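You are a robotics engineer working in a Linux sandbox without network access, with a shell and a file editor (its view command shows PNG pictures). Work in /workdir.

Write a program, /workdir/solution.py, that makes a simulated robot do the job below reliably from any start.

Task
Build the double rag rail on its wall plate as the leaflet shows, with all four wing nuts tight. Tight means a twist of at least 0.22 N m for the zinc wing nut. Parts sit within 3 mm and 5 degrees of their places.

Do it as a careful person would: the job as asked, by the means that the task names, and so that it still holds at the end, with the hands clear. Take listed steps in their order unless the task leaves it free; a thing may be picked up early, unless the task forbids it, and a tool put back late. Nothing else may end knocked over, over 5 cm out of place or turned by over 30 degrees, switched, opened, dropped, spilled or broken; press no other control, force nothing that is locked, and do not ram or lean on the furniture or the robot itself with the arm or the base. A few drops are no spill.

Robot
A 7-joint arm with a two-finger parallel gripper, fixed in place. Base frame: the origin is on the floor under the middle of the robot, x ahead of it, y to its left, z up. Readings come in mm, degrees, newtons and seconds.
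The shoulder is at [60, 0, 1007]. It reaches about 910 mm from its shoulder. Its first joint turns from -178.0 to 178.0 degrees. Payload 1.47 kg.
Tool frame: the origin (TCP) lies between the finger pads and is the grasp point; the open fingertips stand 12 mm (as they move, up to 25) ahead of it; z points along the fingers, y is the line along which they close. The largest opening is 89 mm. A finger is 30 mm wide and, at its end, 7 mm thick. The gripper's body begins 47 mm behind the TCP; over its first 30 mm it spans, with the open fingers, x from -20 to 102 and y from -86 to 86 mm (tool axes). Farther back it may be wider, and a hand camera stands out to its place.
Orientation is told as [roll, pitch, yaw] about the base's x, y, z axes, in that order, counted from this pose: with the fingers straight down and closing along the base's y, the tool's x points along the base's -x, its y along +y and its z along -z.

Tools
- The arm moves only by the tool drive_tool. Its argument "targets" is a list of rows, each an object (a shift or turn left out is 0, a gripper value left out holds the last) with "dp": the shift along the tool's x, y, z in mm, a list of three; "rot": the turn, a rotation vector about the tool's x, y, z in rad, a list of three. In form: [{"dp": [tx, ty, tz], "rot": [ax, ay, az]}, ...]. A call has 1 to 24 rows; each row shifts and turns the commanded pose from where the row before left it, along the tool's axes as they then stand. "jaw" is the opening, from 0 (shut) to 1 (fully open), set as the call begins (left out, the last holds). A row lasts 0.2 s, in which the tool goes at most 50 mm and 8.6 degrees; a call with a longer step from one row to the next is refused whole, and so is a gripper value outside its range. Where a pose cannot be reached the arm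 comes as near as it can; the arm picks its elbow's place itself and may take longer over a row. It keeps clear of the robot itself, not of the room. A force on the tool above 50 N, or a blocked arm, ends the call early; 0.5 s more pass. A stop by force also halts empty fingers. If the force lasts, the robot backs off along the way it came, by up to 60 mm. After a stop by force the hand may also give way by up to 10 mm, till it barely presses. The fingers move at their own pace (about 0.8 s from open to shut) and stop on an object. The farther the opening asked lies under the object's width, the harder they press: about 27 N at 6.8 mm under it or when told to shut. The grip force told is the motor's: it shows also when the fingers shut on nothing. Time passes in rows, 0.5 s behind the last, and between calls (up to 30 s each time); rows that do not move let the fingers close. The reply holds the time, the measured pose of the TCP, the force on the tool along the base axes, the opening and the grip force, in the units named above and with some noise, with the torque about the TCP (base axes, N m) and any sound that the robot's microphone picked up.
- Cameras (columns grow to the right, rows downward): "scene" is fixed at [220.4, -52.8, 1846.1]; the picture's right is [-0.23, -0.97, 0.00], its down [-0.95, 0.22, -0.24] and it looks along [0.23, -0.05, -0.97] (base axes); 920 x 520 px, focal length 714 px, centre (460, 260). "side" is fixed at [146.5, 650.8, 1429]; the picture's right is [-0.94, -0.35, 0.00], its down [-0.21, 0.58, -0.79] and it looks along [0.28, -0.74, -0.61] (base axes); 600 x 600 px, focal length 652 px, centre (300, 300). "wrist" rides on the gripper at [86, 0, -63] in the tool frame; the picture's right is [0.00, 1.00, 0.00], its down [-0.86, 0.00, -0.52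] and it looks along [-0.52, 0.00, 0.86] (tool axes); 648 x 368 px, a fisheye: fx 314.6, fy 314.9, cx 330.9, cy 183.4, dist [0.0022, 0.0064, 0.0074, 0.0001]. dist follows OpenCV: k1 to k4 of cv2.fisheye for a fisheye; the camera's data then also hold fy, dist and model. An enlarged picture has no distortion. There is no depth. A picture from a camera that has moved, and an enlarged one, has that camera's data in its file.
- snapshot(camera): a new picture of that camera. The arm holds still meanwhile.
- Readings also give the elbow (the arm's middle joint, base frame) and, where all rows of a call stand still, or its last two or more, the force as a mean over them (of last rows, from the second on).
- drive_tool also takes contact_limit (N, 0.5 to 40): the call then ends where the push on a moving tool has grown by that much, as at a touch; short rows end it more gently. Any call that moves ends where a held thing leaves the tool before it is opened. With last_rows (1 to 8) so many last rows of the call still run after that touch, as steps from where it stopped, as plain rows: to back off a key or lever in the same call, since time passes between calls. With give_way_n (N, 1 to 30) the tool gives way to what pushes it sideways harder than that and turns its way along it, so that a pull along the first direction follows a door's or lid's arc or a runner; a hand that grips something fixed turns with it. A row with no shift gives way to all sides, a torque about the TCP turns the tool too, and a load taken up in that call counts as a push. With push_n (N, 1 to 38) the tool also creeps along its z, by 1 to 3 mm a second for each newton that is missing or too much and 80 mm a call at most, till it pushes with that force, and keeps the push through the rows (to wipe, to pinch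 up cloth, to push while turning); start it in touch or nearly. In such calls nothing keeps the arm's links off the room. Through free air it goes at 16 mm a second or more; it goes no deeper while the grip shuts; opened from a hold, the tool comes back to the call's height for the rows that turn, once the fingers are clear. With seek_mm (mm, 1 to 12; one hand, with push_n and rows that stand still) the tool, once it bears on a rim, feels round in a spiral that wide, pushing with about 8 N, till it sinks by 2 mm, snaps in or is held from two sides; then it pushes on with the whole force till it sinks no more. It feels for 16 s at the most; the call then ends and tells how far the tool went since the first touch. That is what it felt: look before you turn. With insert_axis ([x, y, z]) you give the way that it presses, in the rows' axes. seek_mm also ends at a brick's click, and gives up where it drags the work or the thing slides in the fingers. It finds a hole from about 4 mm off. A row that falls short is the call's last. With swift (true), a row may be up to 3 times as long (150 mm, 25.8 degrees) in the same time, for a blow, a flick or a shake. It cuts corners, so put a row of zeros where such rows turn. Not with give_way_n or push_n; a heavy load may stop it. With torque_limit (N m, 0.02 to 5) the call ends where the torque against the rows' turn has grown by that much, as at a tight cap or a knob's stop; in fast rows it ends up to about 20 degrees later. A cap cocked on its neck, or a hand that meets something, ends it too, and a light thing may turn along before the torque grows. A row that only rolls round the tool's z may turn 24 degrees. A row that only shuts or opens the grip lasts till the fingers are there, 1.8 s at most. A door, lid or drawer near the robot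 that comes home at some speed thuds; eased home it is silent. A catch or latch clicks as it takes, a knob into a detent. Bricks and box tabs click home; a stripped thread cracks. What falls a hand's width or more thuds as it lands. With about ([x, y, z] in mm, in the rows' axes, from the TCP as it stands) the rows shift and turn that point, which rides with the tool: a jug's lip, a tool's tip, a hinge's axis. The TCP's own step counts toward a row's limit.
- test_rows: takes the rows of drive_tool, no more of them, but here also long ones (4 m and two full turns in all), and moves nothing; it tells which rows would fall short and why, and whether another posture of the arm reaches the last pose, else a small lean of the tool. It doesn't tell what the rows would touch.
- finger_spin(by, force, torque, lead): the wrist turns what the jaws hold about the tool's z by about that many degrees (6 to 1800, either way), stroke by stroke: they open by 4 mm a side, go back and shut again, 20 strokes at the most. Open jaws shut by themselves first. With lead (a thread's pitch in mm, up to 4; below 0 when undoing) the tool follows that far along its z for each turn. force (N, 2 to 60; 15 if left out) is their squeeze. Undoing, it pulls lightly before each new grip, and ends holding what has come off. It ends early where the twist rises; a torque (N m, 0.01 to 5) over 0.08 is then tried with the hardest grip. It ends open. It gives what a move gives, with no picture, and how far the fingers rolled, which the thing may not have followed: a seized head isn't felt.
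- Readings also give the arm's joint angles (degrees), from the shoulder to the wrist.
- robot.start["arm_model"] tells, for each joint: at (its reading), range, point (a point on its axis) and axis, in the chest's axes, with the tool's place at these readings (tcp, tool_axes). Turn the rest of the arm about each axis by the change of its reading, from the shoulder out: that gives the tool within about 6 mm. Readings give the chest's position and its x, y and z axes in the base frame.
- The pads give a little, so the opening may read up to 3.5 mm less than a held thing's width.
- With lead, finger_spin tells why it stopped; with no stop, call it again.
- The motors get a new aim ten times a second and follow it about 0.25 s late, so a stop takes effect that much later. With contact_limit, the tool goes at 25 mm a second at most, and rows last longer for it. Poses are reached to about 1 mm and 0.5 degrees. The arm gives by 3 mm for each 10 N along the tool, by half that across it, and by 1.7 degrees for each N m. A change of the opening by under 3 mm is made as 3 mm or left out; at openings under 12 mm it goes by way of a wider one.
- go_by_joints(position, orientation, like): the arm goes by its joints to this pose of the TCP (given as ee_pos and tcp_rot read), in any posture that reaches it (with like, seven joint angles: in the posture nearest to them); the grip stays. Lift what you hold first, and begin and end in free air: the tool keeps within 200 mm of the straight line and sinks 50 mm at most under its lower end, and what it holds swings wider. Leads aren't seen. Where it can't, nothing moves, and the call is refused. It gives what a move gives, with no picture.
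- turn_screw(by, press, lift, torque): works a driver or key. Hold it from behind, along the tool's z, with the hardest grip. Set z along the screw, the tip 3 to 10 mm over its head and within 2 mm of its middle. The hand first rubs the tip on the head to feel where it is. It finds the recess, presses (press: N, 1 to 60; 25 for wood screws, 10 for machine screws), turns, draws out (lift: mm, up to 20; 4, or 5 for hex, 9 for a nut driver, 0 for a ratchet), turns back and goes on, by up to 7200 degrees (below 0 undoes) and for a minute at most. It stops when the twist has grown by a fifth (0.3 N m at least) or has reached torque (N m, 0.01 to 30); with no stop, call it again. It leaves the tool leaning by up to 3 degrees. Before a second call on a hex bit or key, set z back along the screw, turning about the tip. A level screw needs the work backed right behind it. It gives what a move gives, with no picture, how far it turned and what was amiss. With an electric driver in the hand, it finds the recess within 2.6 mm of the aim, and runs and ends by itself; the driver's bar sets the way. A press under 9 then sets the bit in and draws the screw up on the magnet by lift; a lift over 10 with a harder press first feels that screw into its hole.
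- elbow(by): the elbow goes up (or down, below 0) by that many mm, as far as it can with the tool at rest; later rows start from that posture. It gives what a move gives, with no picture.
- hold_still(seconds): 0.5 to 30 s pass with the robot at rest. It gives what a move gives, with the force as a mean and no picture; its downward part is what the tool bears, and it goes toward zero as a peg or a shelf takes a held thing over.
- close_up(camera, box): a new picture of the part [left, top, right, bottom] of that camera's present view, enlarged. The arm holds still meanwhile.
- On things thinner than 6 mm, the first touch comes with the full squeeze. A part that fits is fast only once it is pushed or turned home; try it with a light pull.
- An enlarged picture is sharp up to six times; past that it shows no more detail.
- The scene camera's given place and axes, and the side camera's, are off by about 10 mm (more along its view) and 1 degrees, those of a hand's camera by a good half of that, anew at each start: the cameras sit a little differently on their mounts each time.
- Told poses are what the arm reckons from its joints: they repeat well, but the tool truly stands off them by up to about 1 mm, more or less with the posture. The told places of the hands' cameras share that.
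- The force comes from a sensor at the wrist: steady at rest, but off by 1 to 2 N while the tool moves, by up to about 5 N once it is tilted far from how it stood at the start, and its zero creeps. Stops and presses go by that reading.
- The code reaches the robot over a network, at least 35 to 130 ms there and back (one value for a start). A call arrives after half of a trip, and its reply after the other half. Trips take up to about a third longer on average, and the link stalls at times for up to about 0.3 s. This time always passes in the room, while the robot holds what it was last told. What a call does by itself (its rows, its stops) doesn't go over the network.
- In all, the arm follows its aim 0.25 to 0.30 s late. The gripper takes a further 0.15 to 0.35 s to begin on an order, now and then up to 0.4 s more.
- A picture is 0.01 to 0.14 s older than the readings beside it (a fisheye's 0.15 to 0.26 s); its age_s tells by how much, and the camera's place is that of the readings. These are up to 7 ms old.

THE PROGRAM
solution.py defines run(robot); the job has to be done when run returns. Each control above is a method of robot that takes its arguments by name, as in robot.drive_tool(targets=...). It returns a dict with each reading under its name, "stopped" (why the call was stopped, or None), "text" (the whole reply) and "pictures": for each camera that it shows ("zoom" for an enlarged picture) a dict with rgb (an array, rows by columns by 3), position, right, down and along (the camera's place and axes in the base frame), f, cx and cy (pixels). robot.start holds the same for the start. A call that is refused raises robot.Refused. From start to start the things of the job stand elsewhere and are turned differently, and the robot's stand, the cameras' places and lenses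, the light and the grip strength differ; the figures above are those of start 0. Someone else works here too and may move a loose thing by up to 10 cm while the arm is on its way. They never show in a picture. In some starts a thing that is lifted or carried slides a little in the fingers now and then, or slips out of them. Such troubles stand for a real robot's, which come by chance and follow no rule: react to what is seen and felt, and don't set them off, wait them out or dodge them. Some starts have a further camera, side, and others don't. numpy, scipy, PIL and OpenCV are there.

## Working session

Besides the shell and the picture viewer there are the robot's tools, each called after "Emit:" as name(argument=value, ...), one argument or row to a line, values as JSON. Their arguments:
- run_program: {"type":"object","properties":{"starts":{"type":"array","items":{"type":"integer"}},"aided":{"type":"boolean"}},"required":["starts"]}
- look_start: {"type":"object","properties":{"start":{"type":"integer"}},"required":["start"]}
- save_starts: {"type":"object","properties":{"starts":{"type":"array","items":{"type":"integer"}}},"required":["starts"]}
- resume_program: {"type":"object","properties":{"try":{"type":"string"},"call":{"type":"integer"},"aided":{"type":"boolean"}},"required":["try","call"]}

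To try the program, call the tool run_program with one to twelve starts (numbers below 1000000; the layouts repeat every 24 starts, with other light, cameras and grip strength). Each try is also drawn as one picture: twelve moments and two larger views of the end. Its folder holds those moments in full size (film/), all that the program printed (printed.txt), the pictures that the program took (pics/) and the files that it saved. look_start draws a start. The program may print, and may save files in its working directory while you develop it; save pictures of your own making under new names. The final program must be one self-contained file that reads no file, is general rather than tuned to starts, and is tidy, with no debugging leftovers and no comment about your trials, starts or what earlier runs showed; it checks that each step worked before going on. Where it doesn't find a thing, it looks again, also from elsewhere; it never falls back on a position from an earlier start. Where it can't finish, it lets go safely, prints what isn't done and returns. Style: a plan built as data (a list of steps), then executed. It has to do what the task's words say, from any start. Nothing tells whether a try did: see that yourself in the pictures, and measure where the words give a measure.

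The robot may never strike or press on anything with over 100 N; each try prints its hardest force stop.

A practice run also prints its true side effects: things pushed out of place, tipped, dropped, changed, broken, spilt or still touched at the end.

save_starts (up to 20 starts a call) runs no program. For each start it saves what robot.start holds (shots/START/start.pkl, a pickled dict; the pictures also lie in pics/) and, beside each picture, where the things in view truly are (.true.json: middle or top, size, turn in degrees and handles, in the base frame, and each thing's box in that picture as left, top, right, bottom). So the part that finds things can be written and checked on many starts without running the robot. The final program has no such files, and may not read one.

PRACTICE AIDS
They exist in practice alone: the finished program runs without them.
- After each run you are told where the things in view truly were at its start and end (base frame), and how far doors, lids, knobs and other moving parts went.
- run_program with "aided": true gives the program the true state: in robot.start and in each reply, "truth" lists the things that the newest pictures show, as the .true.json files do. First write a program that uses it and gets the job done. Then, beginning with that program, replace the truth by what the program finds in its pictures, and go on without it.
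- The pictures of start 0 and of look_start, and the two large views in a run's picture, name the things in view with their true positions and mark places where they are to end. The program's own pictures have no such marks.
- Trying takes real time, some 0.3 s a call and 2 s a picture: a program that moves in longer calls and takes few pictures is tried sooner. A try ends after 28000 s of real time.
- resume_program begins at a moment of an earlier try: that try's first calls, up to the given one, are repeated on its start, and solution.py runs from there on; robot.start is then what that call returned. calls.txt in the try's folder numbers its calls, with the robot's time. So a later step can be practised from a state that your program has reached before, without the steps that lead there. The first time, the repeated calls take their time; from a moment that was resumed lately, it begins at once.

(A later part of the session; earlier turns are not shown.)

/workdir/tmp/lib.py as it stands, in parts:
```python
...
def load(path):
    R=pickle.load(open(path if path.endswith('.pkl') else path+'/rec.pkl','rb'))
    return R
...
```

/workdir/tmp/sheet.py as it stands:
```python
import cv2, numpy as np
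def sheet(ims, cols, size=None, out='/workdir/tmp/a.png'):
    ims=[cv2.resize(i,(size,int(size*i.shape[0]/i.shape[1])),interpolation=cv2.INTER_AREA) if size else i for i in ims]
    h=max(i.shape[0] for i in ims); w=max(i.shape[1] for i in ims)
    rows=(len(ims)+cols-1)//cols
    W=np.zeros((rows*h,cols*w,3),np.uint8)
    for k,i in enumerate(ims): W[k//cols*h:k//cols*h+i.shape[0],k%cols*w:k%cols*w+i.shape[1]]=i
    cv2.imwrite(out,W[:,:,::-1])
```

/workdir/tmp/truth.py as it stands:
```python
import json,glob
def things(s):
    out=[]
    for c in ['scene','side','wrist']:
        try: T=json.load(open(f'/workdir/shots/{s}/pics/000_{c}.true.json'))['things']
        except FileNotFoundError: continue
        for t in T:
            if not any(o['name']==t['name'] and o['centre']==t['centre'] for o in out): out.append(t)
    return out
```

```bash
cd /workdir; cat src/80_build.py src/85_nut.py src/dev_log.py src/dev_util.py src/e6.py src/e7.py src/e8.py src/e9.py src/e10.py; cat tmp/ed.py tmp/mont.py
```

```text
# ---------------------------------------------------------------------------
# Building parts in
# ---------------------------------------------------------------------------

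def seats(kind, spot):
    """The poses, in the plate's frame, in which a part sits rightly at this spot."""
    T = shift([*spot, kind.level]) @ turn(Z * (0 if kind is BAR else 90))
    return [T @ turn(Z * yaw) @ turn(X * flip) for yaw in (0, 180) for flip in (0, 180)[:1 + kind.two_sided]]


def over_studs(kind):
    """How high above its seat a part clears the studs."""
    return STUD_TOP - kind.level + kind.size[2] / 2


class Builder(Handler):
    def tool_for(self, seat, height=0.0):
        return self.scene.plate @ shift(Z * height) @ seat @ inv(self.grip)

    def release_height(self, seat):
        """How near to its seat the fingers have room to bring the held part, or None."""
        width = self.arm.opening + 1.5
        for height in np.arange(0, 8.0):
            T = self.tool_for(seat, height)
            if min(self.scene.room([T], width), self.scene.room([T, T @ shift(-Z * 30)], width + 8)) >= -0.2:
                return height
        return None

    def seat_for_held(self, spot):
        """The seat that the held part can be brought to as it is held now, or None."""
        kind = self.held.kind
        if abs(self.grip[1, 1]) < math.cos(math.radians(4)):
            return None
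        options = [(self.arm.strain(T) + abs(self.arm.polar(T)[5]) / 300, seat) for seat in seats(kind, spot)
                   for T in [self.tool_for(seat)] if T[2, 2] < -0.8]
        for seat in cheapest(options):
            if (self.release_height(seat) is not None
                    and self.can_reach(self.tool_for(seat, over_studs(kind) + 15), self.tool_for(seat))):
                return seat
        return None

    def pick(self, kind):
        """The loose part of this kind that is easiest to take."""
        parts = self.scene.loose(kind)
        if not parts:
            raise Setback(f"no {kind.name} is to be seen")
        return max(parts, key=lambda part: part.place[2] + 10 * part.upright)

    def fetch(self, kind, suits):
        """Takes a part up, and sets it down and takes it anew until suits() gives something, which it returns."""
        part = self.pick(kind)
        for _ in range(5):
            self.take(part)
            self.sight_held()
            way = suits()
            if way is not None:
                return way
            part = self.find_again(self.set_down())
        raise Setback(f"the {kind.name} does not come to lie well in the hand")

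    def line_up(self, seat):
        """Measures the held part and the plate from close by, and brings the part over its seat."""
        kind = self.held.kind
        high = self.lifted(self.tool_for(seat, over_studs(kind)))
        aside = self.scene.plate[:3, 0] * -math.copysign(55, seat[0, 3]) if kind is not BAR else np.zeros(3)
        self.travel(self.lifted(shift(aside) @ high))
        if not self.sight_held():
            raise Setback(f"the {kind.name} is not to be seen in the hand")
        foot = self.scene.plate @ shift([seat[0, 3] or math.copysign(STUD_X, -np.dot(high[:3, 0], self.scene.plate[:3, 0])), 0, 52])
        if not self.sight_plate(apply(foot, corners((55, 115, 66))), 5):
            raise Setback("the wall plate is not where it was")
        self.arm.line(self.lifted(self.tool_for(seat, over_studs(kind))))
        self.arm.line(self.tool_for(seat, over_studs(kind) + 3))
        self.arm.trim(self.tool_for(seat, over_studs(kind) + 3))
        LOG("lined", "", 0, inv(self.tool_for(seat, over_studs(kind) + 3)) @ self.arm.pose)

    def install(self, kind, spot):
        seat = self.fetch(kind, lambda: self.seat_for_held(spot))
        self.line_up(seat)
        height = self.release_height(seat) or 0.0
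        short = self.lower(self.tool_for(seat, over_studs(kind) - 4), slow=8, limit=5.0)
        LOG("entered", str(self.arm.reply["contact_force"]), short, inv(self.tool_for(seat)) @ self.arm.pose)
        if short:
            self.arm.line(shift(Z * 15) @ self.arm.aim)
            raise Setback(f"the {kind.name} did not go over the studs")
        short = self.lower(self.tool_for(seat, height), slow=4, limit=9.0)
        LOG("seated", f"h {height} {self.arm.reply['contact_force']}", short, inv(self.tool_for(seat)) @ self.arm.pose)
        part = self.let_go(3.0, built=True)
        self.arm.line(self.lifted(shift(Z * 40) @ self.arm.aim))
        self.inspect(part, seat)

    def inspect(self, part, seat):
        kind, views = part.kind, []
        T = self.scene.plate @ seat
        if kind is BAR:
            for x in (-CAP_X, CAP_X):
                self.go_and_face(apply(T, X * x), heading(self.scene.plate[:3, 1]), 200, 20)
                views.append(self.look_at(apply(T, X * x), 45, part))
        else:
            views.append(self.look_at(part.outline, 12, part))
        guesses = [T @ shift(X * x) for x in (range(-12, 13, 3) if kind is BAR else [0])]
        slack = (5, 5, 0.1, 0.05, 0.05, 3) if kind is BAR else (5, 5, 5, 3, 3, 3)
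        seen, score = max((fit(kind.shape, guess, views, FINE, slack) for guess in guesses), key=lambda found: found[1])
        LOG("check", kind.name, score, inv(T) @ seen, views, kind.shape, None, seen)
        part.pose = T

    def recover(self):
        """Frees the hand and looks at the table anew."""
        if self.held and self.arm.opening > 2.5:
            self.set_down()
        self.held = None
        self.travel(self.lifted(self.arm.aim))
        self.arm.jaws(FULL_OPENING)
        self.take_stock(self.tiles(self.scene.board))


# ---------------------------------------------------------------------------
# The wing nuts
# ---------------------------------------------------------------------------

class Fitter(Builder):
    def nut_is_upright(self):
        return (angle_between(self.grip[:3, 2], -Z) < 5 and norm(self.grip[:2, 3]) < 2) or None


import pickle, base64, time, traceback
np.set_printoptions(precision=1, suppress=True, linewidth=200)
DEV = dict(n=0, calls=0, t=0, log=open('log.txt', 'w'), pics=True)
class Counted:
    def __init__(self, robot):
        self._robot, self.start, self.Refused = robot, robot.start, robot.Refused
    def __getattr__(self, name):
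        def call(**k):
            DEV['calls'] += 1
            r = getattr(self._robot, name)(**k)
            DEV['t'] = r.get('t', DEV['t'])
            if r.get('stopped') or name in ('finger_spin',) or 'heard' in r['text'] or 'sound' in r['text'] or DEV.get('verbose'):
                SAY('   call', DEV['calls'], name, {a: b for a, b in k.items() if a != 'targets'}, ' | '.join(l for l in r['text'].split('\n') if not l.startswith(('joint', 'elbow', 'chest')))[:900])
            return r
        return call
def SAY(*a):
    print(*a, file=DEV['log'], flush=True)
def six(T):
    return f"{T[:3, 3]} {rotation_of(T)}"
def LOG(tag, name, score, T, views=(), shape=None, old=None, drawn=None):
    DEV['n'] += 1
    extra = '' if old is None else f" moved {T[:3, 3] - old[:3, 3]} {rotation_of(T @ inv(old))}"
    SAY(f"{DEV['n']:3d} c{DEV['calls']} t{DEV['t']:.0f} {tag} {name} {score:.2f} {six(T)}{extra}")
    if views and DEV['pics']:
        ims = []
        for view in views:
            im = np.clip(view.rgb * 1.2, 0, 255).astype(np.uint8).copy()
            p, _ = view.visible_edges(shape, T if drawn is None else drawn)
            for u in view.pixels(p): cv2.circle(im, (int(u[0] * 16), int(u[1] * 16)), 16, (0, 255, 255), -1, cv2.LINE_AA, 4)
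            ims.append(cv2.resize(im, (int(im.shape[1] * 600 / im.shape[0]), 600), interpolation=cv2.INTER_AREA))
        cv2.imwrite(f"L{DEV['n']:03d}_{tag}.jpg", np.hstack(ims)[..., ::-1])
KINDS = {k.name: k for k in KIT}
def CHECKPOINT(B, tag):
    s = B.scene
    state = dict(calls=DEV['calls'], tag=tag, start={k: v for k, v in B.arm.robot.start.items() if k in ('chest position', 'arm_model')},
                 lens={k: (np.zeros((368, 648, 0)) if k == 'rgb' else v) for k, v in B.eye.lens.items()}, told=B.eye.told_mount, mount=B.eye.mount, aim=B.arm.aim,
                 board=s.board, plate=s.plate, parts=[(p.kind.name, p.pose, p.built) for p in s.parts],
                 chart=s.chart.T, clutter=s.clutter.astype(np.float16), held=B.held and B.held.kind.name, grip=B.grip)
    pickle.dump(state, open(f'state_{tag}.pkl', 'wb'))
    SAY('== checkpoint', tag, 'call', DEV['calls'])
def RESTORE(cls, robot, state):
    robot.start = {**robot.start, **state['start'], 'pictures': {'wrist': state['lens']}}
    B = cls(robot)
    B.eye.told_mount, B.eye.mount, B.arm.aim, B.arm.resting = state['told'], state['mount'], state['aim'], False
    s = B.scene
    s.board, s.plate, s.parts = state['board'], state['plate'], [Part(KINDS[n], T, b) for n, T, b in state['parts']]
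    s.chart, s.clutter = Chart(state['chart'], (1200, 560), 1.5), state['clutter'].astype(np.float32)
    B.held, B.grip = state['held'] and Part(KINDS[state['held']], np.eye(4)), state['grip']
    DEV['calls'] = state['calls']
    return B
def ZOOM(B, cam, P, r, name):
    pic = START_PICS[cam]; q = apply(inv(camera_pose(pic)), P); u = q[:2] / q[2] * pic['f'] + [pic['cx'], pic['cy']]; h = r / q[2] * pic['f']
    im = B.arm.robot.close_up(camera=cam, box=[int(u[0] - h), int(u[1] - h), int(u[0] + h), int(u[1] + h)])['pictures']['zoom']['rgb']
    DEV['n'] += 1; cv2.imwrite(f"L{DEV['n']:03d}_{name}.jpg", cv2.resize(im, (600, 600))[..., ::-1])
def WLOOK(B, name):
    v = B.eye.look(apply(B.arm.pose, Z * 20), 28); DEV['n'] += 1
    cv2.imwrite(f"L{DEV['n']:03d}_{name}.jpg", cv2.resize(np.clip(v.rgb * 1.3, 0, 255).astype(np.uint8), (600, 600))[..., ::-1])
def attempt(B, f, *a):
    for _ in range(4):
        try:
            return f(*a)
        except Setback as e:
            SAY('!!! SETBACK', e); B.recover()
    raise Setback('gave up')
def run(robot):
    B = Builder(Counted(robot))
    try:
        B.get_bearings(); CHECKPOINT(B, 'found')
        i = 0
        for kind in (SPACER, SADDLE, BAR, CLAMP, STRAP):
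            for side in (-1, 1):
                attempt(B, B.install, kind, (0, side * GROOVE_Y) if kind is BAR else (side * STUD_X, 0))
                i += 1; CHECKPOINT(B, str(i))
        for p in list(B.scene.parts):
            if p.kind is BAR: B.inspect(p, min(seats(BAR, (0, -20)) + seats(BAR, (0, 20)), key=lambda s: np.abs(B.scene.plate @ s - p.pose).sum()))
        for w in (0, 16, 26, 38):
            for T in B.berths.__func__ and [None]: pass
            P = apply(B.scene.board, [0, -80, 0])
            B.arm.jaws(w); B.travel(upright_tool(P + Z * 35, B.radial(P)))
            B.arm.drive(straight(B.arm.aim, shift(-Z * 22) @ B.arm.aim, 0.5), contact_limit=2.0)
            B.arm.rest(); SAY('touch', w, B.arm.opening, B.arm.pose[2, 3] - B.scene.plate[2, 3], tip_reach(B.arm.opening), B.arm.reply['contact_force'])
            B.arm.line(shift(Z * 20) @ B.arm.aim)
        B.travel(B.lifted(B.arm.aim)); CHECKPOINT(B, 'end')
    except Exception:
        SAY(traceback.format_exc()); print(traceback.format_exc()[-400:])
def run(robot):
    B = RESTORE(Fitter, Counted(robot), STATE)
    try:
        B.fetch(NUT, B.nut_is_upright)
        CHECKPOINT(B, 'nut')
    except Exception:
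        SAY(traceback.format_exc()); print(traceback.format_exc()[-400:])
def ZOOM(B, cam, P, r, name):
    pic = START_PICS[cam]; q = apply(inv(camera_pose(pic)), P); u = q[:2] / q[2] * pic['f'] + [pic['cx'], pic['cy']]; h = r / q[2] * pic['f']
    im = B.arm.robot.close_up(camera=cam, box=[int(u[0] - h), int(u[1] - h), int(u[0] + h), int(u[1] + h)])['pictures']['zoom']['rgb']
    DEV['n'] += 1; cv2.imwrite(f"L{DEV['n']:03d}_{name}.jpg", cv2.resize(im, (600, 600))[..., ::-1])
def WLOOK(B, name):
    v = B.eye.look(apply(B.arm.pose, Z * 20), 28); DEV['n'] += 1
    cv2.imwrite(f"L{DEV['n']:03d}_{name}.jpg", cv2.resize(np.clip(v.rgb * 1.3, 0, 255).astype(np.uint8), (600, 600))[..., ::-1])
def run(robot):
    B = RESTORE(Fitter, Counted(robot), STATE); A = B.arm
    try:
        seat = shift([-110, -43, NUT.level]) @ turn(Z * 0)
        B.line_up(seat)
        DEV['verbose'] = 1
        s = B.lower(B.tool_for(seat, 3), slow=20, limit=4.0)
        LOG('touch', '', s, inv(B.scene.plate @ seat) @ A.pose @ B.grip); WLOOK(B, 'touch')
        CHECKPOINT(B, 'touch')
        A.note(A.robot.finger_spin(by=720, lead=1.25)); A.aim = A.pose
        LOG('spun', '', s, inv(B.scene.plate @ seat) @ A.pose @ B.grip); WLOOK(B, 'spun')
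    except Exception:
        SAY(traceback.format_exc()); print(traceback.format_exc()[-400:])
def run(robot):
    B = RESTORE(Fitter, Counted(robot), STATE); A = B.arm
    try:
        seat = shift([-110, -43, NUT.level])
        def roll(by, step=24.0, lead=0.0, **o):
            n = math.ceil(abs(by) / step)
            return A.drive([A.aim @ turn(Z * by * (i + 1) / n) @ shift(Z * lead * by / 360 * (i + 1) / n) for i in range(n)], **o)
        def state(tag):
            r = A.reply; SAY(tag, 'c', DEV['calls'], 't', r['t'], (inv(B.scene.plate @ seat) @ A.pose @ B.grip)[:3, 3], 'head', round(heading(A.pose[:3, 0]), 1), 'w', r['gripper_width'], 'F', r['contact_force'], 'T', r['ft_torque'], r['stopped'] and r['stopped'][:60])
        for k in range(20):
            ok = roll(180, lead=1.25, torque_limit=0.12); state(f'stroke {k}')
            if not ok: break
            A.jaws(46); roll(-180)
            if k % 3 == 0:
                A.rest(); T0 = A.pose @ B.grip; v = B.eye.look(T0[:3, 3], 28, B.scene.solids()); T, s = fit(NUT.shape, T0, [v], FINE, (0.3, 0.3, 5, 1, 1, 20)); LOG('nut', '', s, inv(B.scene.plate @ seat) @ T, [v], NUT.shape, None, T)
            A.jaws(0); state('   shut')
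        CHECKPOINT(B, 'snug'); WLOOK(B, 'snug')
        for k in range(12):
            roll(4, step=2); state('slow')
            if abs(A.reply['ft_torque'][2]) > 0.5: break
        WLOOK(B, 'tight')
    except Exception:
        SAY(traceback.format_exc()); print(traceback.format_exc()[-400:])
def run(robot):
    B = RESTORE(Fitter, Counted(robot), STATE); A = B.arm
    try:
        seat = shift([-110, -43, NUT.level])
        def roll(by, step=24.0, lead=0.0, **o):
            n = math.ceil(abs(by) / step)
            return A.drive([A.aim @ turn(Z * by * (i + 1) / n) @ shift(Z * lead * by / 360 * (i + 1) / n) for i in range(n)], **o)
        def state(tag):
            r = A.reply; SAY(tag, 'c', DEV['calls'], (inv(B.scene.plate @ seat) @ A.pose @ B.grip)[:3, 3], 'head', round(heading(A.pose[:3, 0]), 1), 'w', r['gripper_width'], 'F', r['contact_force'], 'T', r['ft_torque'], r['stopped'] and r['stopped'][:30])
        B.line_up(seat)
        for off in ((0, 0), (1, 0), (2, 0), (3, 0), (0, -1), (0, -2), (0, 0)):
            s2 = shift([*off, 0]) @ seat
            A.line(B.tool_for(s2, 14)); A.trim(B.tool_for(s2, 14))
            B.lower(B.tool_for(s2, 4), slow=20, limit=4.0); state(f'touch {off}')
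            if off != (0, 0): roll(45); state('  turned'); B.lower(shift(-Z * 4) @ A.aim, slow=20, limit=4.0); state('  again'); roll(-45)
            s = B.lower(B.tool_for(s2, 14), slow=20, limit=3.0); state(f'  up {s}')
        B.lower(B.tool_for(seat, 4), slow=20, limit=4.0); state('touch')
        roll(90, lead=1.25); s = B.lower(shift(Z * 4) @ A.aim, limit=3.0); state(f'pull {s}'); z0 = A.pose[2, 3]
        A.jaws(46); roll(-90); A.jaws(0)
        for k in range(34):
            ok = roll(90, step=15, lead=1.25, torque_limit=0.12); state(f'stroke {k}')
            if not ok: break
            A.jaws(46); roll(-90); A.line(shift(Z * (max(z0 - (k + 1) * 0.3125, B.tool_for(seat, 1.5)[2, 3]) - A.pose[2, 3])) @ A.aim); A.jaws(0)
        if A.opening < 30:
            A.jaws(46); roll(-90 - 20); A.jaws(0); state('tips')
        for k in range(25):
            roll(4, step=2); state('slow')
            if abs(A.reply['ft_torque'][2]) > 0.45: break
        WLOOK(B, 'tight')
    except Exception:
        SAY(traceback.format_exc()); print(traceback.format_exc()[-400:])
def sub(f,a,b):
    s=open('/workdir/src/'+f).read(); assert s.count(a)==1,(f,a,s.count(a)); open('/workdir/src/'+f,'w').write(s.replace(a,b))
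def between(f,a,b,new):
    """replace from the start of a up to (not including) b"""
    s=open('/workdir/src/'+f).read(); i=s.index(a); j=s.index(b,i) if b else len(s); open('/workdir/src/'+f,'w').write(s[:i]+new+s[j:])
import sys,glob,cv2,numpy as np
d=glob.glob(f'/workdir/runs/{int(sys.argv[1]):03d}_*'+(sys.argv[2] if sys.argv[2]!='-' else ''))[0]
ims=[]
for n in sys.argv[3:]:
    f=glob.glob(f'{d}/L{int(n):03d}_*')[0]; im=cv2.imread(f); cv2.putText(im,f.split('/')[-1][:-4],(5,25),0,0.8,(0,255,255),2); ims.append(im)
W=1800; rows=[]; cur=[]
for im in ims:
    if sum(i.shape[1] for i in cur)+im.shape[1]>W and cur: rows.append(cur); cur=[]
    cur.append(im)
rows.append(cur); W=max(sum(i.shape[1] for i in r) for r in rows)
out=np.vstack([np.pad(np.hstack(r),((0,0),(0,W-sum(i.shape[1] for i in r)),(0,0))) for r in rows])
s=min(1,1500/out.shape[1],1300/out.shape[0]); cv2.imwrite('/workdir/tmp/a.png',cv2.resize(out,None,fx=s,fy=s,interpolation=cv2.INTER_AREA))
```

```bash
cd /workdir; ls runs; cut -c1-220 runs/018*/log.txt | grep -v "   call" | head -70; echo; cut -c1-220 runs/019*/log.txt | grep -v "   call" | head -36
```

```text
003_start0
004_start0
005_start0
006_start0
007_start10
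007_start3
008_start24
008_start25
008_start26
008_start28
008_start29
008_start30
008_start31
008_start35
008_start39
008_start41
008_start42
008_start45
009_start0
010_start0
011_start0
012_start0
013_start0
014_start0
015_start0
016_start0
017_start0
018_start0
019_start0
stroke 0 c 604 t 770.5 [ 0.5 -0.   7.4] head -89.9 w 16.0 F [1.5, -1.7, -0.7] T [-0.14, -0.1, 0.02] None
  1 c608 t775 nut  0.72 [-0.5  0.2  8.2] [-0.4 -0.1 -0.7]
   shut c 609 t 776.6 [-0.7 -0.   7.5] head 90.2 w 16.0 F [0.7, 0.7, 0.6] T [-0.09, 0.01, 0.01] None
stroke 1 c 610 t 779.2 [ 0.3 -0.2  6.8] head -90.3 w 16.0 F [-0.3, -3.1, 0.3] T [-0.14, 0.01, 0.03] None
   shut c 613 t 784.1 [-0.3 -0.1  6.6] head 90.4 w 16.0 F [0.0, 0.6, 0.3] T [-0.08, 0.06, -0.02] None
stroke 2 c 614 t 787.2 [-0.1 -0.1  6. ] head -90.0 w 16.0 F [-0.2, -1.9, -0.2] T [-0.16, 0.02, 0.04] None
   shut c 617 t 792.1 [0.1 0.1 5.8] head 90.2 w 16.0 F [-1.3, 0.6, 0.5] T [-0.07, 0.01, 0.0] None
stroke 3 c 618 t 795.1 [-0.5 -0.1  5.3] head -90.0 w 16.0 F [-0.5, -2.4, 0.2] T [-0.09, 0.04, 0.02] None
  2 c622 t800 nut  0.70 [-0.4  0.1  5.9] [-0.4 -0.1  0.5]
   shut c 623 t 801.0 [-0.4  0.1  5. ] head 90.2 w 16.0 F [0.1, 0.5, 0.3] T [-0.06, 0.0, 0.0] None
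stroke 4 c 624 t 804.0 [-0.5  0.1  4.5] head -89.9 w 16.0 F [-0.8, -1.9, 0.7] T [-0.12, -0.03, 0.04] None
   shut c 627 t 808.9 [-0.4  0.1  4.1] head 90.4 w 16.0 F [-0.7, 0.3, 0.0] T [-0.03, -0.04, 0.0] None
stroke 5 c 628 t 811.3 [-0.5  0.1  3.6] head -90.2 w 16.0 F [-0.2, -1.9, 0.6] T [-0.1, -0.01, 0.03] None
   shut c 631 t 816.2 [-0.   0.1  3.1] head 90.5 w 16.0 F [-0.8, 0.8, 0.4] T [-0.1, -0.07, 0.0] None
stroke 6 c 632 t 819.2 [-0.9  0.1  2.9] head -89.9 w 16.0 F [-0.2, 0.1, 0.2] T [-0.02, 0.01, 0.01] None
  3 c636 t824 nut  0.72 [-0.3  0.1  4. ] [-0.2 -0.4  2. ]
   shut c 637 t 825.3 [-0.1  0.   2.6] head 90.1 w 16.0 F [0.6, 0.6, -0.3] T [-0.09, 0.02, 0.0] None
stroke 7 c 638 t 827.9 [-0.6  0.   1.8] head -90.2 w 16.0 F [-0.9, -2.2, 0.3] T [-0.08, 0.04, 0.03] None
   shut c 641 t 832.8 [ 0.1 -0.1  1.8] head 90.3 w 16.0 F [-1.6, 0.4, 0.0] T [-0.06, -0.01, 0.02] None
stroke 8 c 642 t 835.0 [-0.9 -0.2  1.5] head -90.1 w 16.0 F [-0.9, -2.1, 0.1] T [-0.08, -0.04, 0.04] None
   shut c 645 t 840.0 [-0.1 -0.3  1.3] head 90.4 w 16.0 F [-0.3, 0.7, -0.2] T [-0.08, -0.02, 0.0] None
stroke 9 c 646 t 842.2 [-1.2 -0.   0.6] head -89.9 w 15.7 F [-0.5, -0.3, 0.1] T [-0.04, -0.17, -0.04] None
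  4 c650 t847 nut  0.53 [-0.5  0.1  2.3] [-1.  -0.2  7.9]
   shut c 651 t 848.8 [-0.4  0.2  0.3] head 90.1 w 15.7 F [-1.0, 0.6, -0.1] T [-0.04, 0.01, -0.01] None
stroke 10 c 652 t 851.0 [-0.6  0.1 -0.3] head -89.9 w 15.1 F [-1.2, -1.8, 0.3] T [-0.11, -0.01, 0.05] None
   shut c 655 t 856.2 [-0.4  0.  -0.8] head 90.3 w 15.1 F [0.0, 0.6, -0.4] T [-0.07, 0.0, 0.01] None
stroke 11 c 656 t 858.3 [-0.4  0.  -1.5] head -89.9 w 15.1 F [-1.3, -1.7, 0.2] T [-0.11, -0.1, 0.06] None
   shut c 659 t 863.8 [ 0.  -0.2 -1.4] head 90.2 w 15.1 F [0.0, 1.2, -0.1] T [-0.09, 0.0, 0.02] None
stroke 12 c 660 t 864.9 [ 0.1 -0.5 -1.5] head 61.6 w 15.1 F [-0.1, 0.7, -0.3] T [-0.04, -0.03, -0.1] stopped in row 3: the torque grew by the amount asked; the c
== checkpoint snug call 660
slow c 663 t 867.0 [ 0.  -0.5 -1.5] head 58.2 w 15.1 F [-0.5, 0.3, -0.4] T [-0.03, -0.06, 0.15] None
slow c 664 t 868.0 [ 0.  -0.5 -1.5] head 54.2 w 14.8 F [-0.3, -0.3, 0.0] T [-0.09, -0.03, 0.09] None
slow c 665 t 869.0 [ 0.  -0.5 -1.5] head 50.2 w 14.8 F [0.1, 0.1, 0.2] T [0.04, 0.01, 0.21] None
slow c 666 t 870.0 [-0.  -0.6 -1.6] head 46.5 w 15.1 F [0.1, 0.7, -0.2] T [-0.15, 0.02, 0.24] None
slow c 667 t 870.9 [-0.  -0.6 -1.6] head 42.2 w 15.1 F [-0.1, 0.5, -0.4] T [-0.04, -0.02, 0.27] None
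slow c 668 t 871.9 [-0.1 -0.6 -1.6] head 38.7 w 15.1 F [-0.1, 0.0, -0.1] T [-0.08, -0.06, 0.31] None
slow c 669 t 872.9 [-0.1 -0.7 -1.6] head 34.6 w 15.1 F [-0.2, -0.5, 0.0] T [-0.01, -0.16, 0.33] None
slow c 670 t 873.9 [-0.2 -0.6 -1.6] head 30.7 w 15.7 F [0.0, 0.4, -0.1] T [-0.05, -0.04, 0.45] None
slow c 671 t 874.9 [-0.2 -0.6 -1.6] head 27.0 w 15.7 F [0.3, 0.3, -0.1] T [-0.13, 0.01, 0.51] None

  1 c593 t758 held wing nut 0.57 [-0.4  0.  17.6] [ -0.4 179.6   0.2] moved [ 0.1 -0.  -0.1] [0.3 0.2 0.1]
  2 c594 t758 plate  0.76 [ 509.8 -120.2  749.1] [  0.   -0.  -89.9] moved [ 0.3  0.2 -0.1] [0. 0. 0.]
  3 c597 t761 lined  0.00 [ 0.3 -0.4  0.2] [-0.3  0.1 -0.3]
touch (0, 0) c 601 [-0.4 -0.2  8.4] head 90.6 w 16.0 F [0.3, 0.8, 0.4] T [-0.11, 0.07, -0.03] stopped in row 4: the force on
  up 5.61153525676229 c 603 [-0.3 -0.2  8.4] head 90.4 w 16.0 F [0.1, 0.7, -0.4] T [-0.1, 0.06, -0.02] stopped in row 3: the force on
touch (1, 0) c 607 [ 0.4  0.3 10.5] head 90.4 w 16.0 F [-0.4, 0.6, 0.4] T [-0.07, -0.03, 0.0] stopped in row 4: the force on
  turned c 608 [ 0.1  0.  10.3] head 45.3 w 16.0 F [0.3, 0.8, -0.1] T [-0.11, 0.04, 0.01] None
  again c 611 [ 0.6 -0.1  8.2] head 45.4 w 16.0 F [-0.4, 0.5, 0.0] T [-0.05, -0.01, 0.0] stopped in row 2: the force on
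  up 0.0 c 613 [ 1.1  0.7 14.7] head 90.4 w 16.0 F [0.2, 0.5, -0.3] T [-0.06, 0.02, 0.0] None
touch (2, 0) c 617 [ 2.2  0.6 10.9] head 90.4 w 16.0 F [0.1, 0.6, 0.6] T [-0.08, 0.04, 0.01] stopped in row 4: the force on
  turned c 618 [ 1.7 -0.5 10.8] head 45.4 w 16.0 F [-0.2, 0.7, -0.5] T [-0.1, -0.03, 0.0] None
  again c 621 [ 2.  -0.6  8.7] head 45.1 w 15.1 F [-4.0, 0.8, 0.2] T [-0.09, 0.05, 0.04] stopped in row 3: the force on
  up 0.0 c 624 [ 1.7 -0.5 10.4] head 90.6 w 15.1 F [1.2, -0.3, -0.4] T [-0.03, -0.01, 0.0] None
touch (3, 0) c 630 [ 2.9 -0.2  8.6] head 90.6 w 15.1 F [-0.3, 0.2, 0.3] T [-0.02, -0.04, 0.02] stopped in row 4: the force on
  turned c 631 [ 3.  -0.3  8.5] head 45.4 w 15.1 F [0.6, 0.5, -0.2] T [-0.06, 0.0, 0.01] None
  again c 633 [ 3.  -0.2  8.5] head 45.5 w 15.1 F [0.5, 0.2, 0.1] T [-0.02, 0.06, 0.01] stopped in row 3: the force on
  up 0.0 c 635 [ 3.2 -0.2 14. ] head 90.1 w 15.1 F [0.1, 0.6, -0.3] T [-0.09, 0.01, 0.0] None
touch (0, -1) c 639 [ 0.5 -1.  11. ] head 90.1 w 15.1 F [0.1, 0.8, 0.1] T [-0.12, -0.01, 0.01] stopped in row 4: the force on
  turned c 640 [ 0.3 -1.4 11. ] head 45.5 w 15.1 F [-0.3, 0.6, -0.2] T [-0.07, -0.09, 0.01] None
  again c 642 [ 0.4 -1.3 11. ] head 45.1 w 15.1 F [-0.4, 0.3, 0.6] T [-0.02, -0.03, 0.01] stopped in row 4: the force on
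  up 0.0 c 644 [ 0.2 -0.9 14. ] head 90.4 w 15.1 F [-0.3, 0.5, -0.3] T [-0.06, -0.05, 0.0] None
touch (0, -2) c 648 [-0.4 -2.1 10.9] head 90.4 w 15.1 F [-0.4, 0.7, 0.4] T [-0.1, -0.04, 0.0] stopped in row 3: the force on
  turned c 649 [-0.4 -2.5 10.9] head 45.4 w 15.1 F [-0.3, 0.6, 0.7] T [-0.06, -0.01, 0.01] None
  again c 651 [-0.4 -2.4 10.9] head 45.5 w 15.1 F [-0.3, 0.7, 0.8] T [-0.07, -0.02, 0.0] stopped in row 4: the force on
  up 0.0 c 653 [-0.4 -2.1 14.5] head 90.2 w 15.1 F [0.1, 0.6, -0.1] T [-0.08, 0.0, 0.01] None
touch (0, 0) c 657 [ 0.2  0.2 10.9] head 90.2 w 15.1 F [-0.5, 0.2, 0.3] T [-0.01, -0.05, 0.0] stopped in row 4: the force on
  up 0.0 c 658 [ 0.1  0.2 14.1] head 90.7 w 15.1 F [-0.1, 0.4, -0.3] T [-0.05, -0.01, 0.0] None
touch c 660 [ 0.1 -0.2 11.2] head 90.7 w 15.1 F [0.3, 0.6, 0.0] T [-0.07, 0.02, 0.01] stopped in row 4: the force on
pull 0.0 c 662 [-0.5 -0.6 14.7] head 0.6 w 15.1 F [-0.2, 0.4, -0.4] T [-0.04, -0.04, 0.01] None
stroke 0 c 666 [-0.4 -1.7 14.3] head 0.2 w 0.0 F [-1.0, 0.7, 0.0] T [-0.08, -0.13, 0.0] None
stroke 1 c 671 [-0.6 -0.9 13.5] head 0.2 w 0.0 F [0.3, 0.8, -0.3] T [-0.11, 0.03, 0.0] None
stroke 2 c 676 [-0.5 -0.8 13.4] head 0.4 w 0.0 F [-0.2, 0.7, -0.3] T [-0.08, -0.05, 0.01] None
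stroke 3 c 681 [-0.5 -0.7 12.9] head 0.4 w 0.0 F [-0.1, 0.3, 0.0] T [-0.04, -0.02, 0.01] None
stroke 4 c 686 [-0.5 -0.7 11.9] head 0.1 w 0.0 F [0.1, 0.3, -0.4] T [-0.03, 0.01, 0.01] None
stroke 5 c 691 [-0.8 -0.8 12.9] head 0.2 w 0.0 F [-0.3, 0.1, -0.4] T [-0.01, -0.04, 0.0] None
stroke 6 c 696 [-0.5 -1.3 12.2] head 0.3 w 0.0 F [-0.4, 0.7, 0.2] T [-0.08, -0.06, 0.0] None
```

View /workdir/start0/pics/000_scene.png

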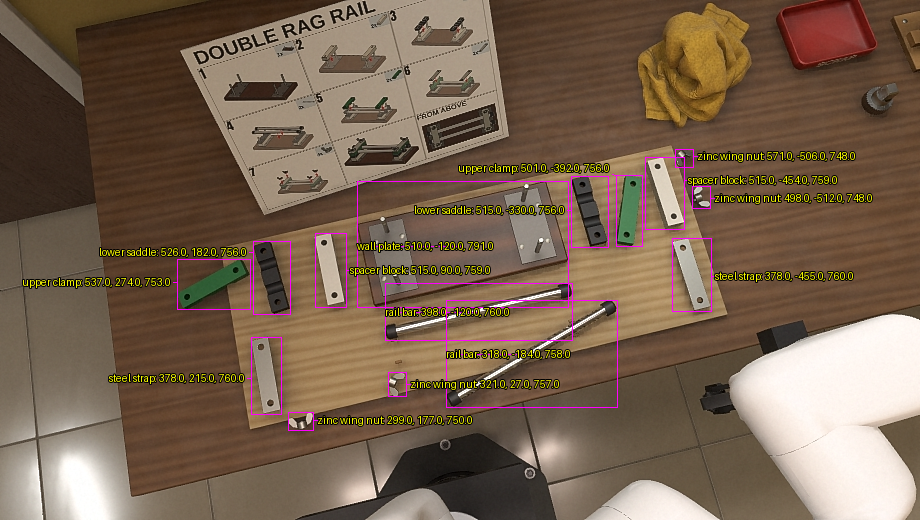

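```bash
cd /workdir; python3 - <<'P'
import pickle
s=pickle.load(open('shots/0/start.pkl','rb'))
print(s['arm_model']['range'], s['arm_model']['at'])
P
cat tmp/lib.py; ls tmp | head -80; grep -h "   call" runs/01[289]*/log.txt | cut -c1-420 | awk 'NR%9==1' | head -8
```

```text
[[-175.0, 175.0], [-116.0, 118.0], [-175.0, 175.0], [-3.0, 181.0], [-175.0, 175.0], [-95.0, 178.0], [-175.0, 175.0]] [-70.69, -14.81, 0.2, 119.12, 0.01, 75.73, 109.58]
import sys, pickle, glob, time, os
sys.path.insert(0,'/workdir/tmp')
from sheet import sheet
from truth import things
for f in sorted(glob.glob('/workdir/src/[1-8][0-9]_*.py')): exec(compile(open(f).read(),f,'exec'))
np.set_printoptions(precision=2,suppress=True,linewidth=200)
def draw(view, items, gain=1.3):
    im=np.clip(view.rgb*gain,0,255).astype(np.uint8).copy()
    for shape,T in items:
        p,_=view.visible_edges(shape,T)
        for u in view.pixels(p): cv2.circle(im,(int(u[0]*16),int(u[1]*16)),16,(0,255,255),-1,cv2.LINE_AA,4)
    return im
def label(im,t):
    cv2.putText(im,t,(5,28),cv2.FONT_HERSHEY_SIMPLEX,0.9,(255,255,0),2); return im
def true_board(s):
    S=[np.array(t['centre']) for t in things(s%24) if t['name']=='steel strap']; u=unit(S[0]-S[1]); m=(S[0]+S[1])/2
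    v=np.cross(Z,u); v*=np.sign(v@m); return frame(m+72*v-Z*11,Z,np.cross(v,Z))

def load(path):
    R=pickle.load(open(path if path.endswith('.pkl') else path+'/rec.pkl','rb'))
    return R
class FakeRobot:
    def __init__(s,start): s.start=start
def picture_of(R,i):
    p=dict(R['calls'][i][2]['pictures']['zoom']); p['rgb']=cv2.imdecode(p['rgb'],1); return p
def eye_of(R):
    A=Arm(FakeRobot(R['start'])); return A,Eye(A)
def view_of(R,note,E,blockers=()):
    i,tool,op=note[:3]
    return View(picture_of(R,i),tool,E.mount,[*hand_shape(op).solids_at(tool),*blockers])
def start_no(p): return int(p.rstrip('/').split('start')[-1])
KINDS={k.name:k for k in KIT}
def scene_of(path):
    st=pickle.load(open(path,'rb')); s=Scene(st['board'],st['plate'],[Part(KINDS[n],T,b) for n,T,b in st['parts']],Chart(st['chart'],(1200,560),1.5),st['clutter'].astype(np.float32)); return s,st
a.png
b.png
c.png
clut.py
d.png
ed.py
far.py
g1.py
g2.py
geo.py
lib.py
m0.png
m1.png
m2.png
m3.png
mont.py
mos.pkl
sheet.py
t0.py
t1.py
t2.py
t_b2.py
t_b3.py
t_b4.py
t_board.py
t_cal.py
t_i.py
t_m.py
t_m2.py
t_m3.py
t_nut.py
t_nutm.py
t_s.py
truth.py
v1.py
v2.py
   call 273 drive_tool {'contact_limit': 5.0} t: 340.3 | ee_pos: [511.5, -231.1, 859.9] | tcp_rot: [0.1, 0.0, 179.8] | contact_force: [0.1, 0.8, -0.6] | ft_torque: [-0.11, 0.01, 0.0] | gripper_width: 26.0 | grip_force: 26.7 | stopped in row 7: the force on the tool changed by as much as was asked; the commanded pose now lies on the row's line, as far along as the tool got
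   call 603 drive_tool {'contact_limit': 3.0} t: 768.5 | ee_pos: [466.2, -9.7, 859.1] | tcp_rot: [0.3, 0.3, -89.6] | contact_force: [0.1, 0.7, -0.4] | ft_torque: [-0.1, 0.06, -0.02] | gripper_width: 16.0 | grip_force: 26.1 | stopped in row 3: the force on the tool changed by as much as was asked; the commanded pose now lies on the row's line, as far along as the tool got
   call 620 drive_tool {'contact_limit': 4.0} t: 789.6 | ee_pos: [466.1, -12.1, 859.4] | tcp_rot: [-0.2, 0.1, -134.4] | contact_force: [-0.9, 0.6, -2.6] | ft_torque: [-0.09, -0.04, 0.04] | gripper_width: 15.1 | grip_force: 26.8 | stopped in row 3: the force on the tool changed by as much as was asked; the commanded pose now lies on the row's line, as far along as the tool got
   call 641 drive_tool {'contact_limit': 4.0} t: 815.0 | ee_pos: [465.4, -10.4, 861.7] | tcp_rot: [-0.1, 0.3, -134.4] | contact_force: [-0.7, 0.8, 0.1] | ft_torque: [-0.09, -0.07, 0.0] | gripper_width: 15.1 | grip_force: 26.6 | stopped in row 3: the force on the tool changed by as much as was asked; the commanded pose now lies on the row's line, as far along as the tool got
   call 660 drive_tool {'contact_limit': 4.0} t: 839.2 | ee_pos: [466.2, -10.2, 861.9] | tcp_rot: [0.3, 0.7, -89.3] | contact_force: [0.3, 0.6, 0.0] | ft_torque: [-0.07, 0.02, 0.01] | gripper_width: 15.1 | grip_force: 27.0 | stopped in row 4: the force on the tool changed by as much as was asked; the commanded pose now lies on the row's line, as far along as the tool got
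```

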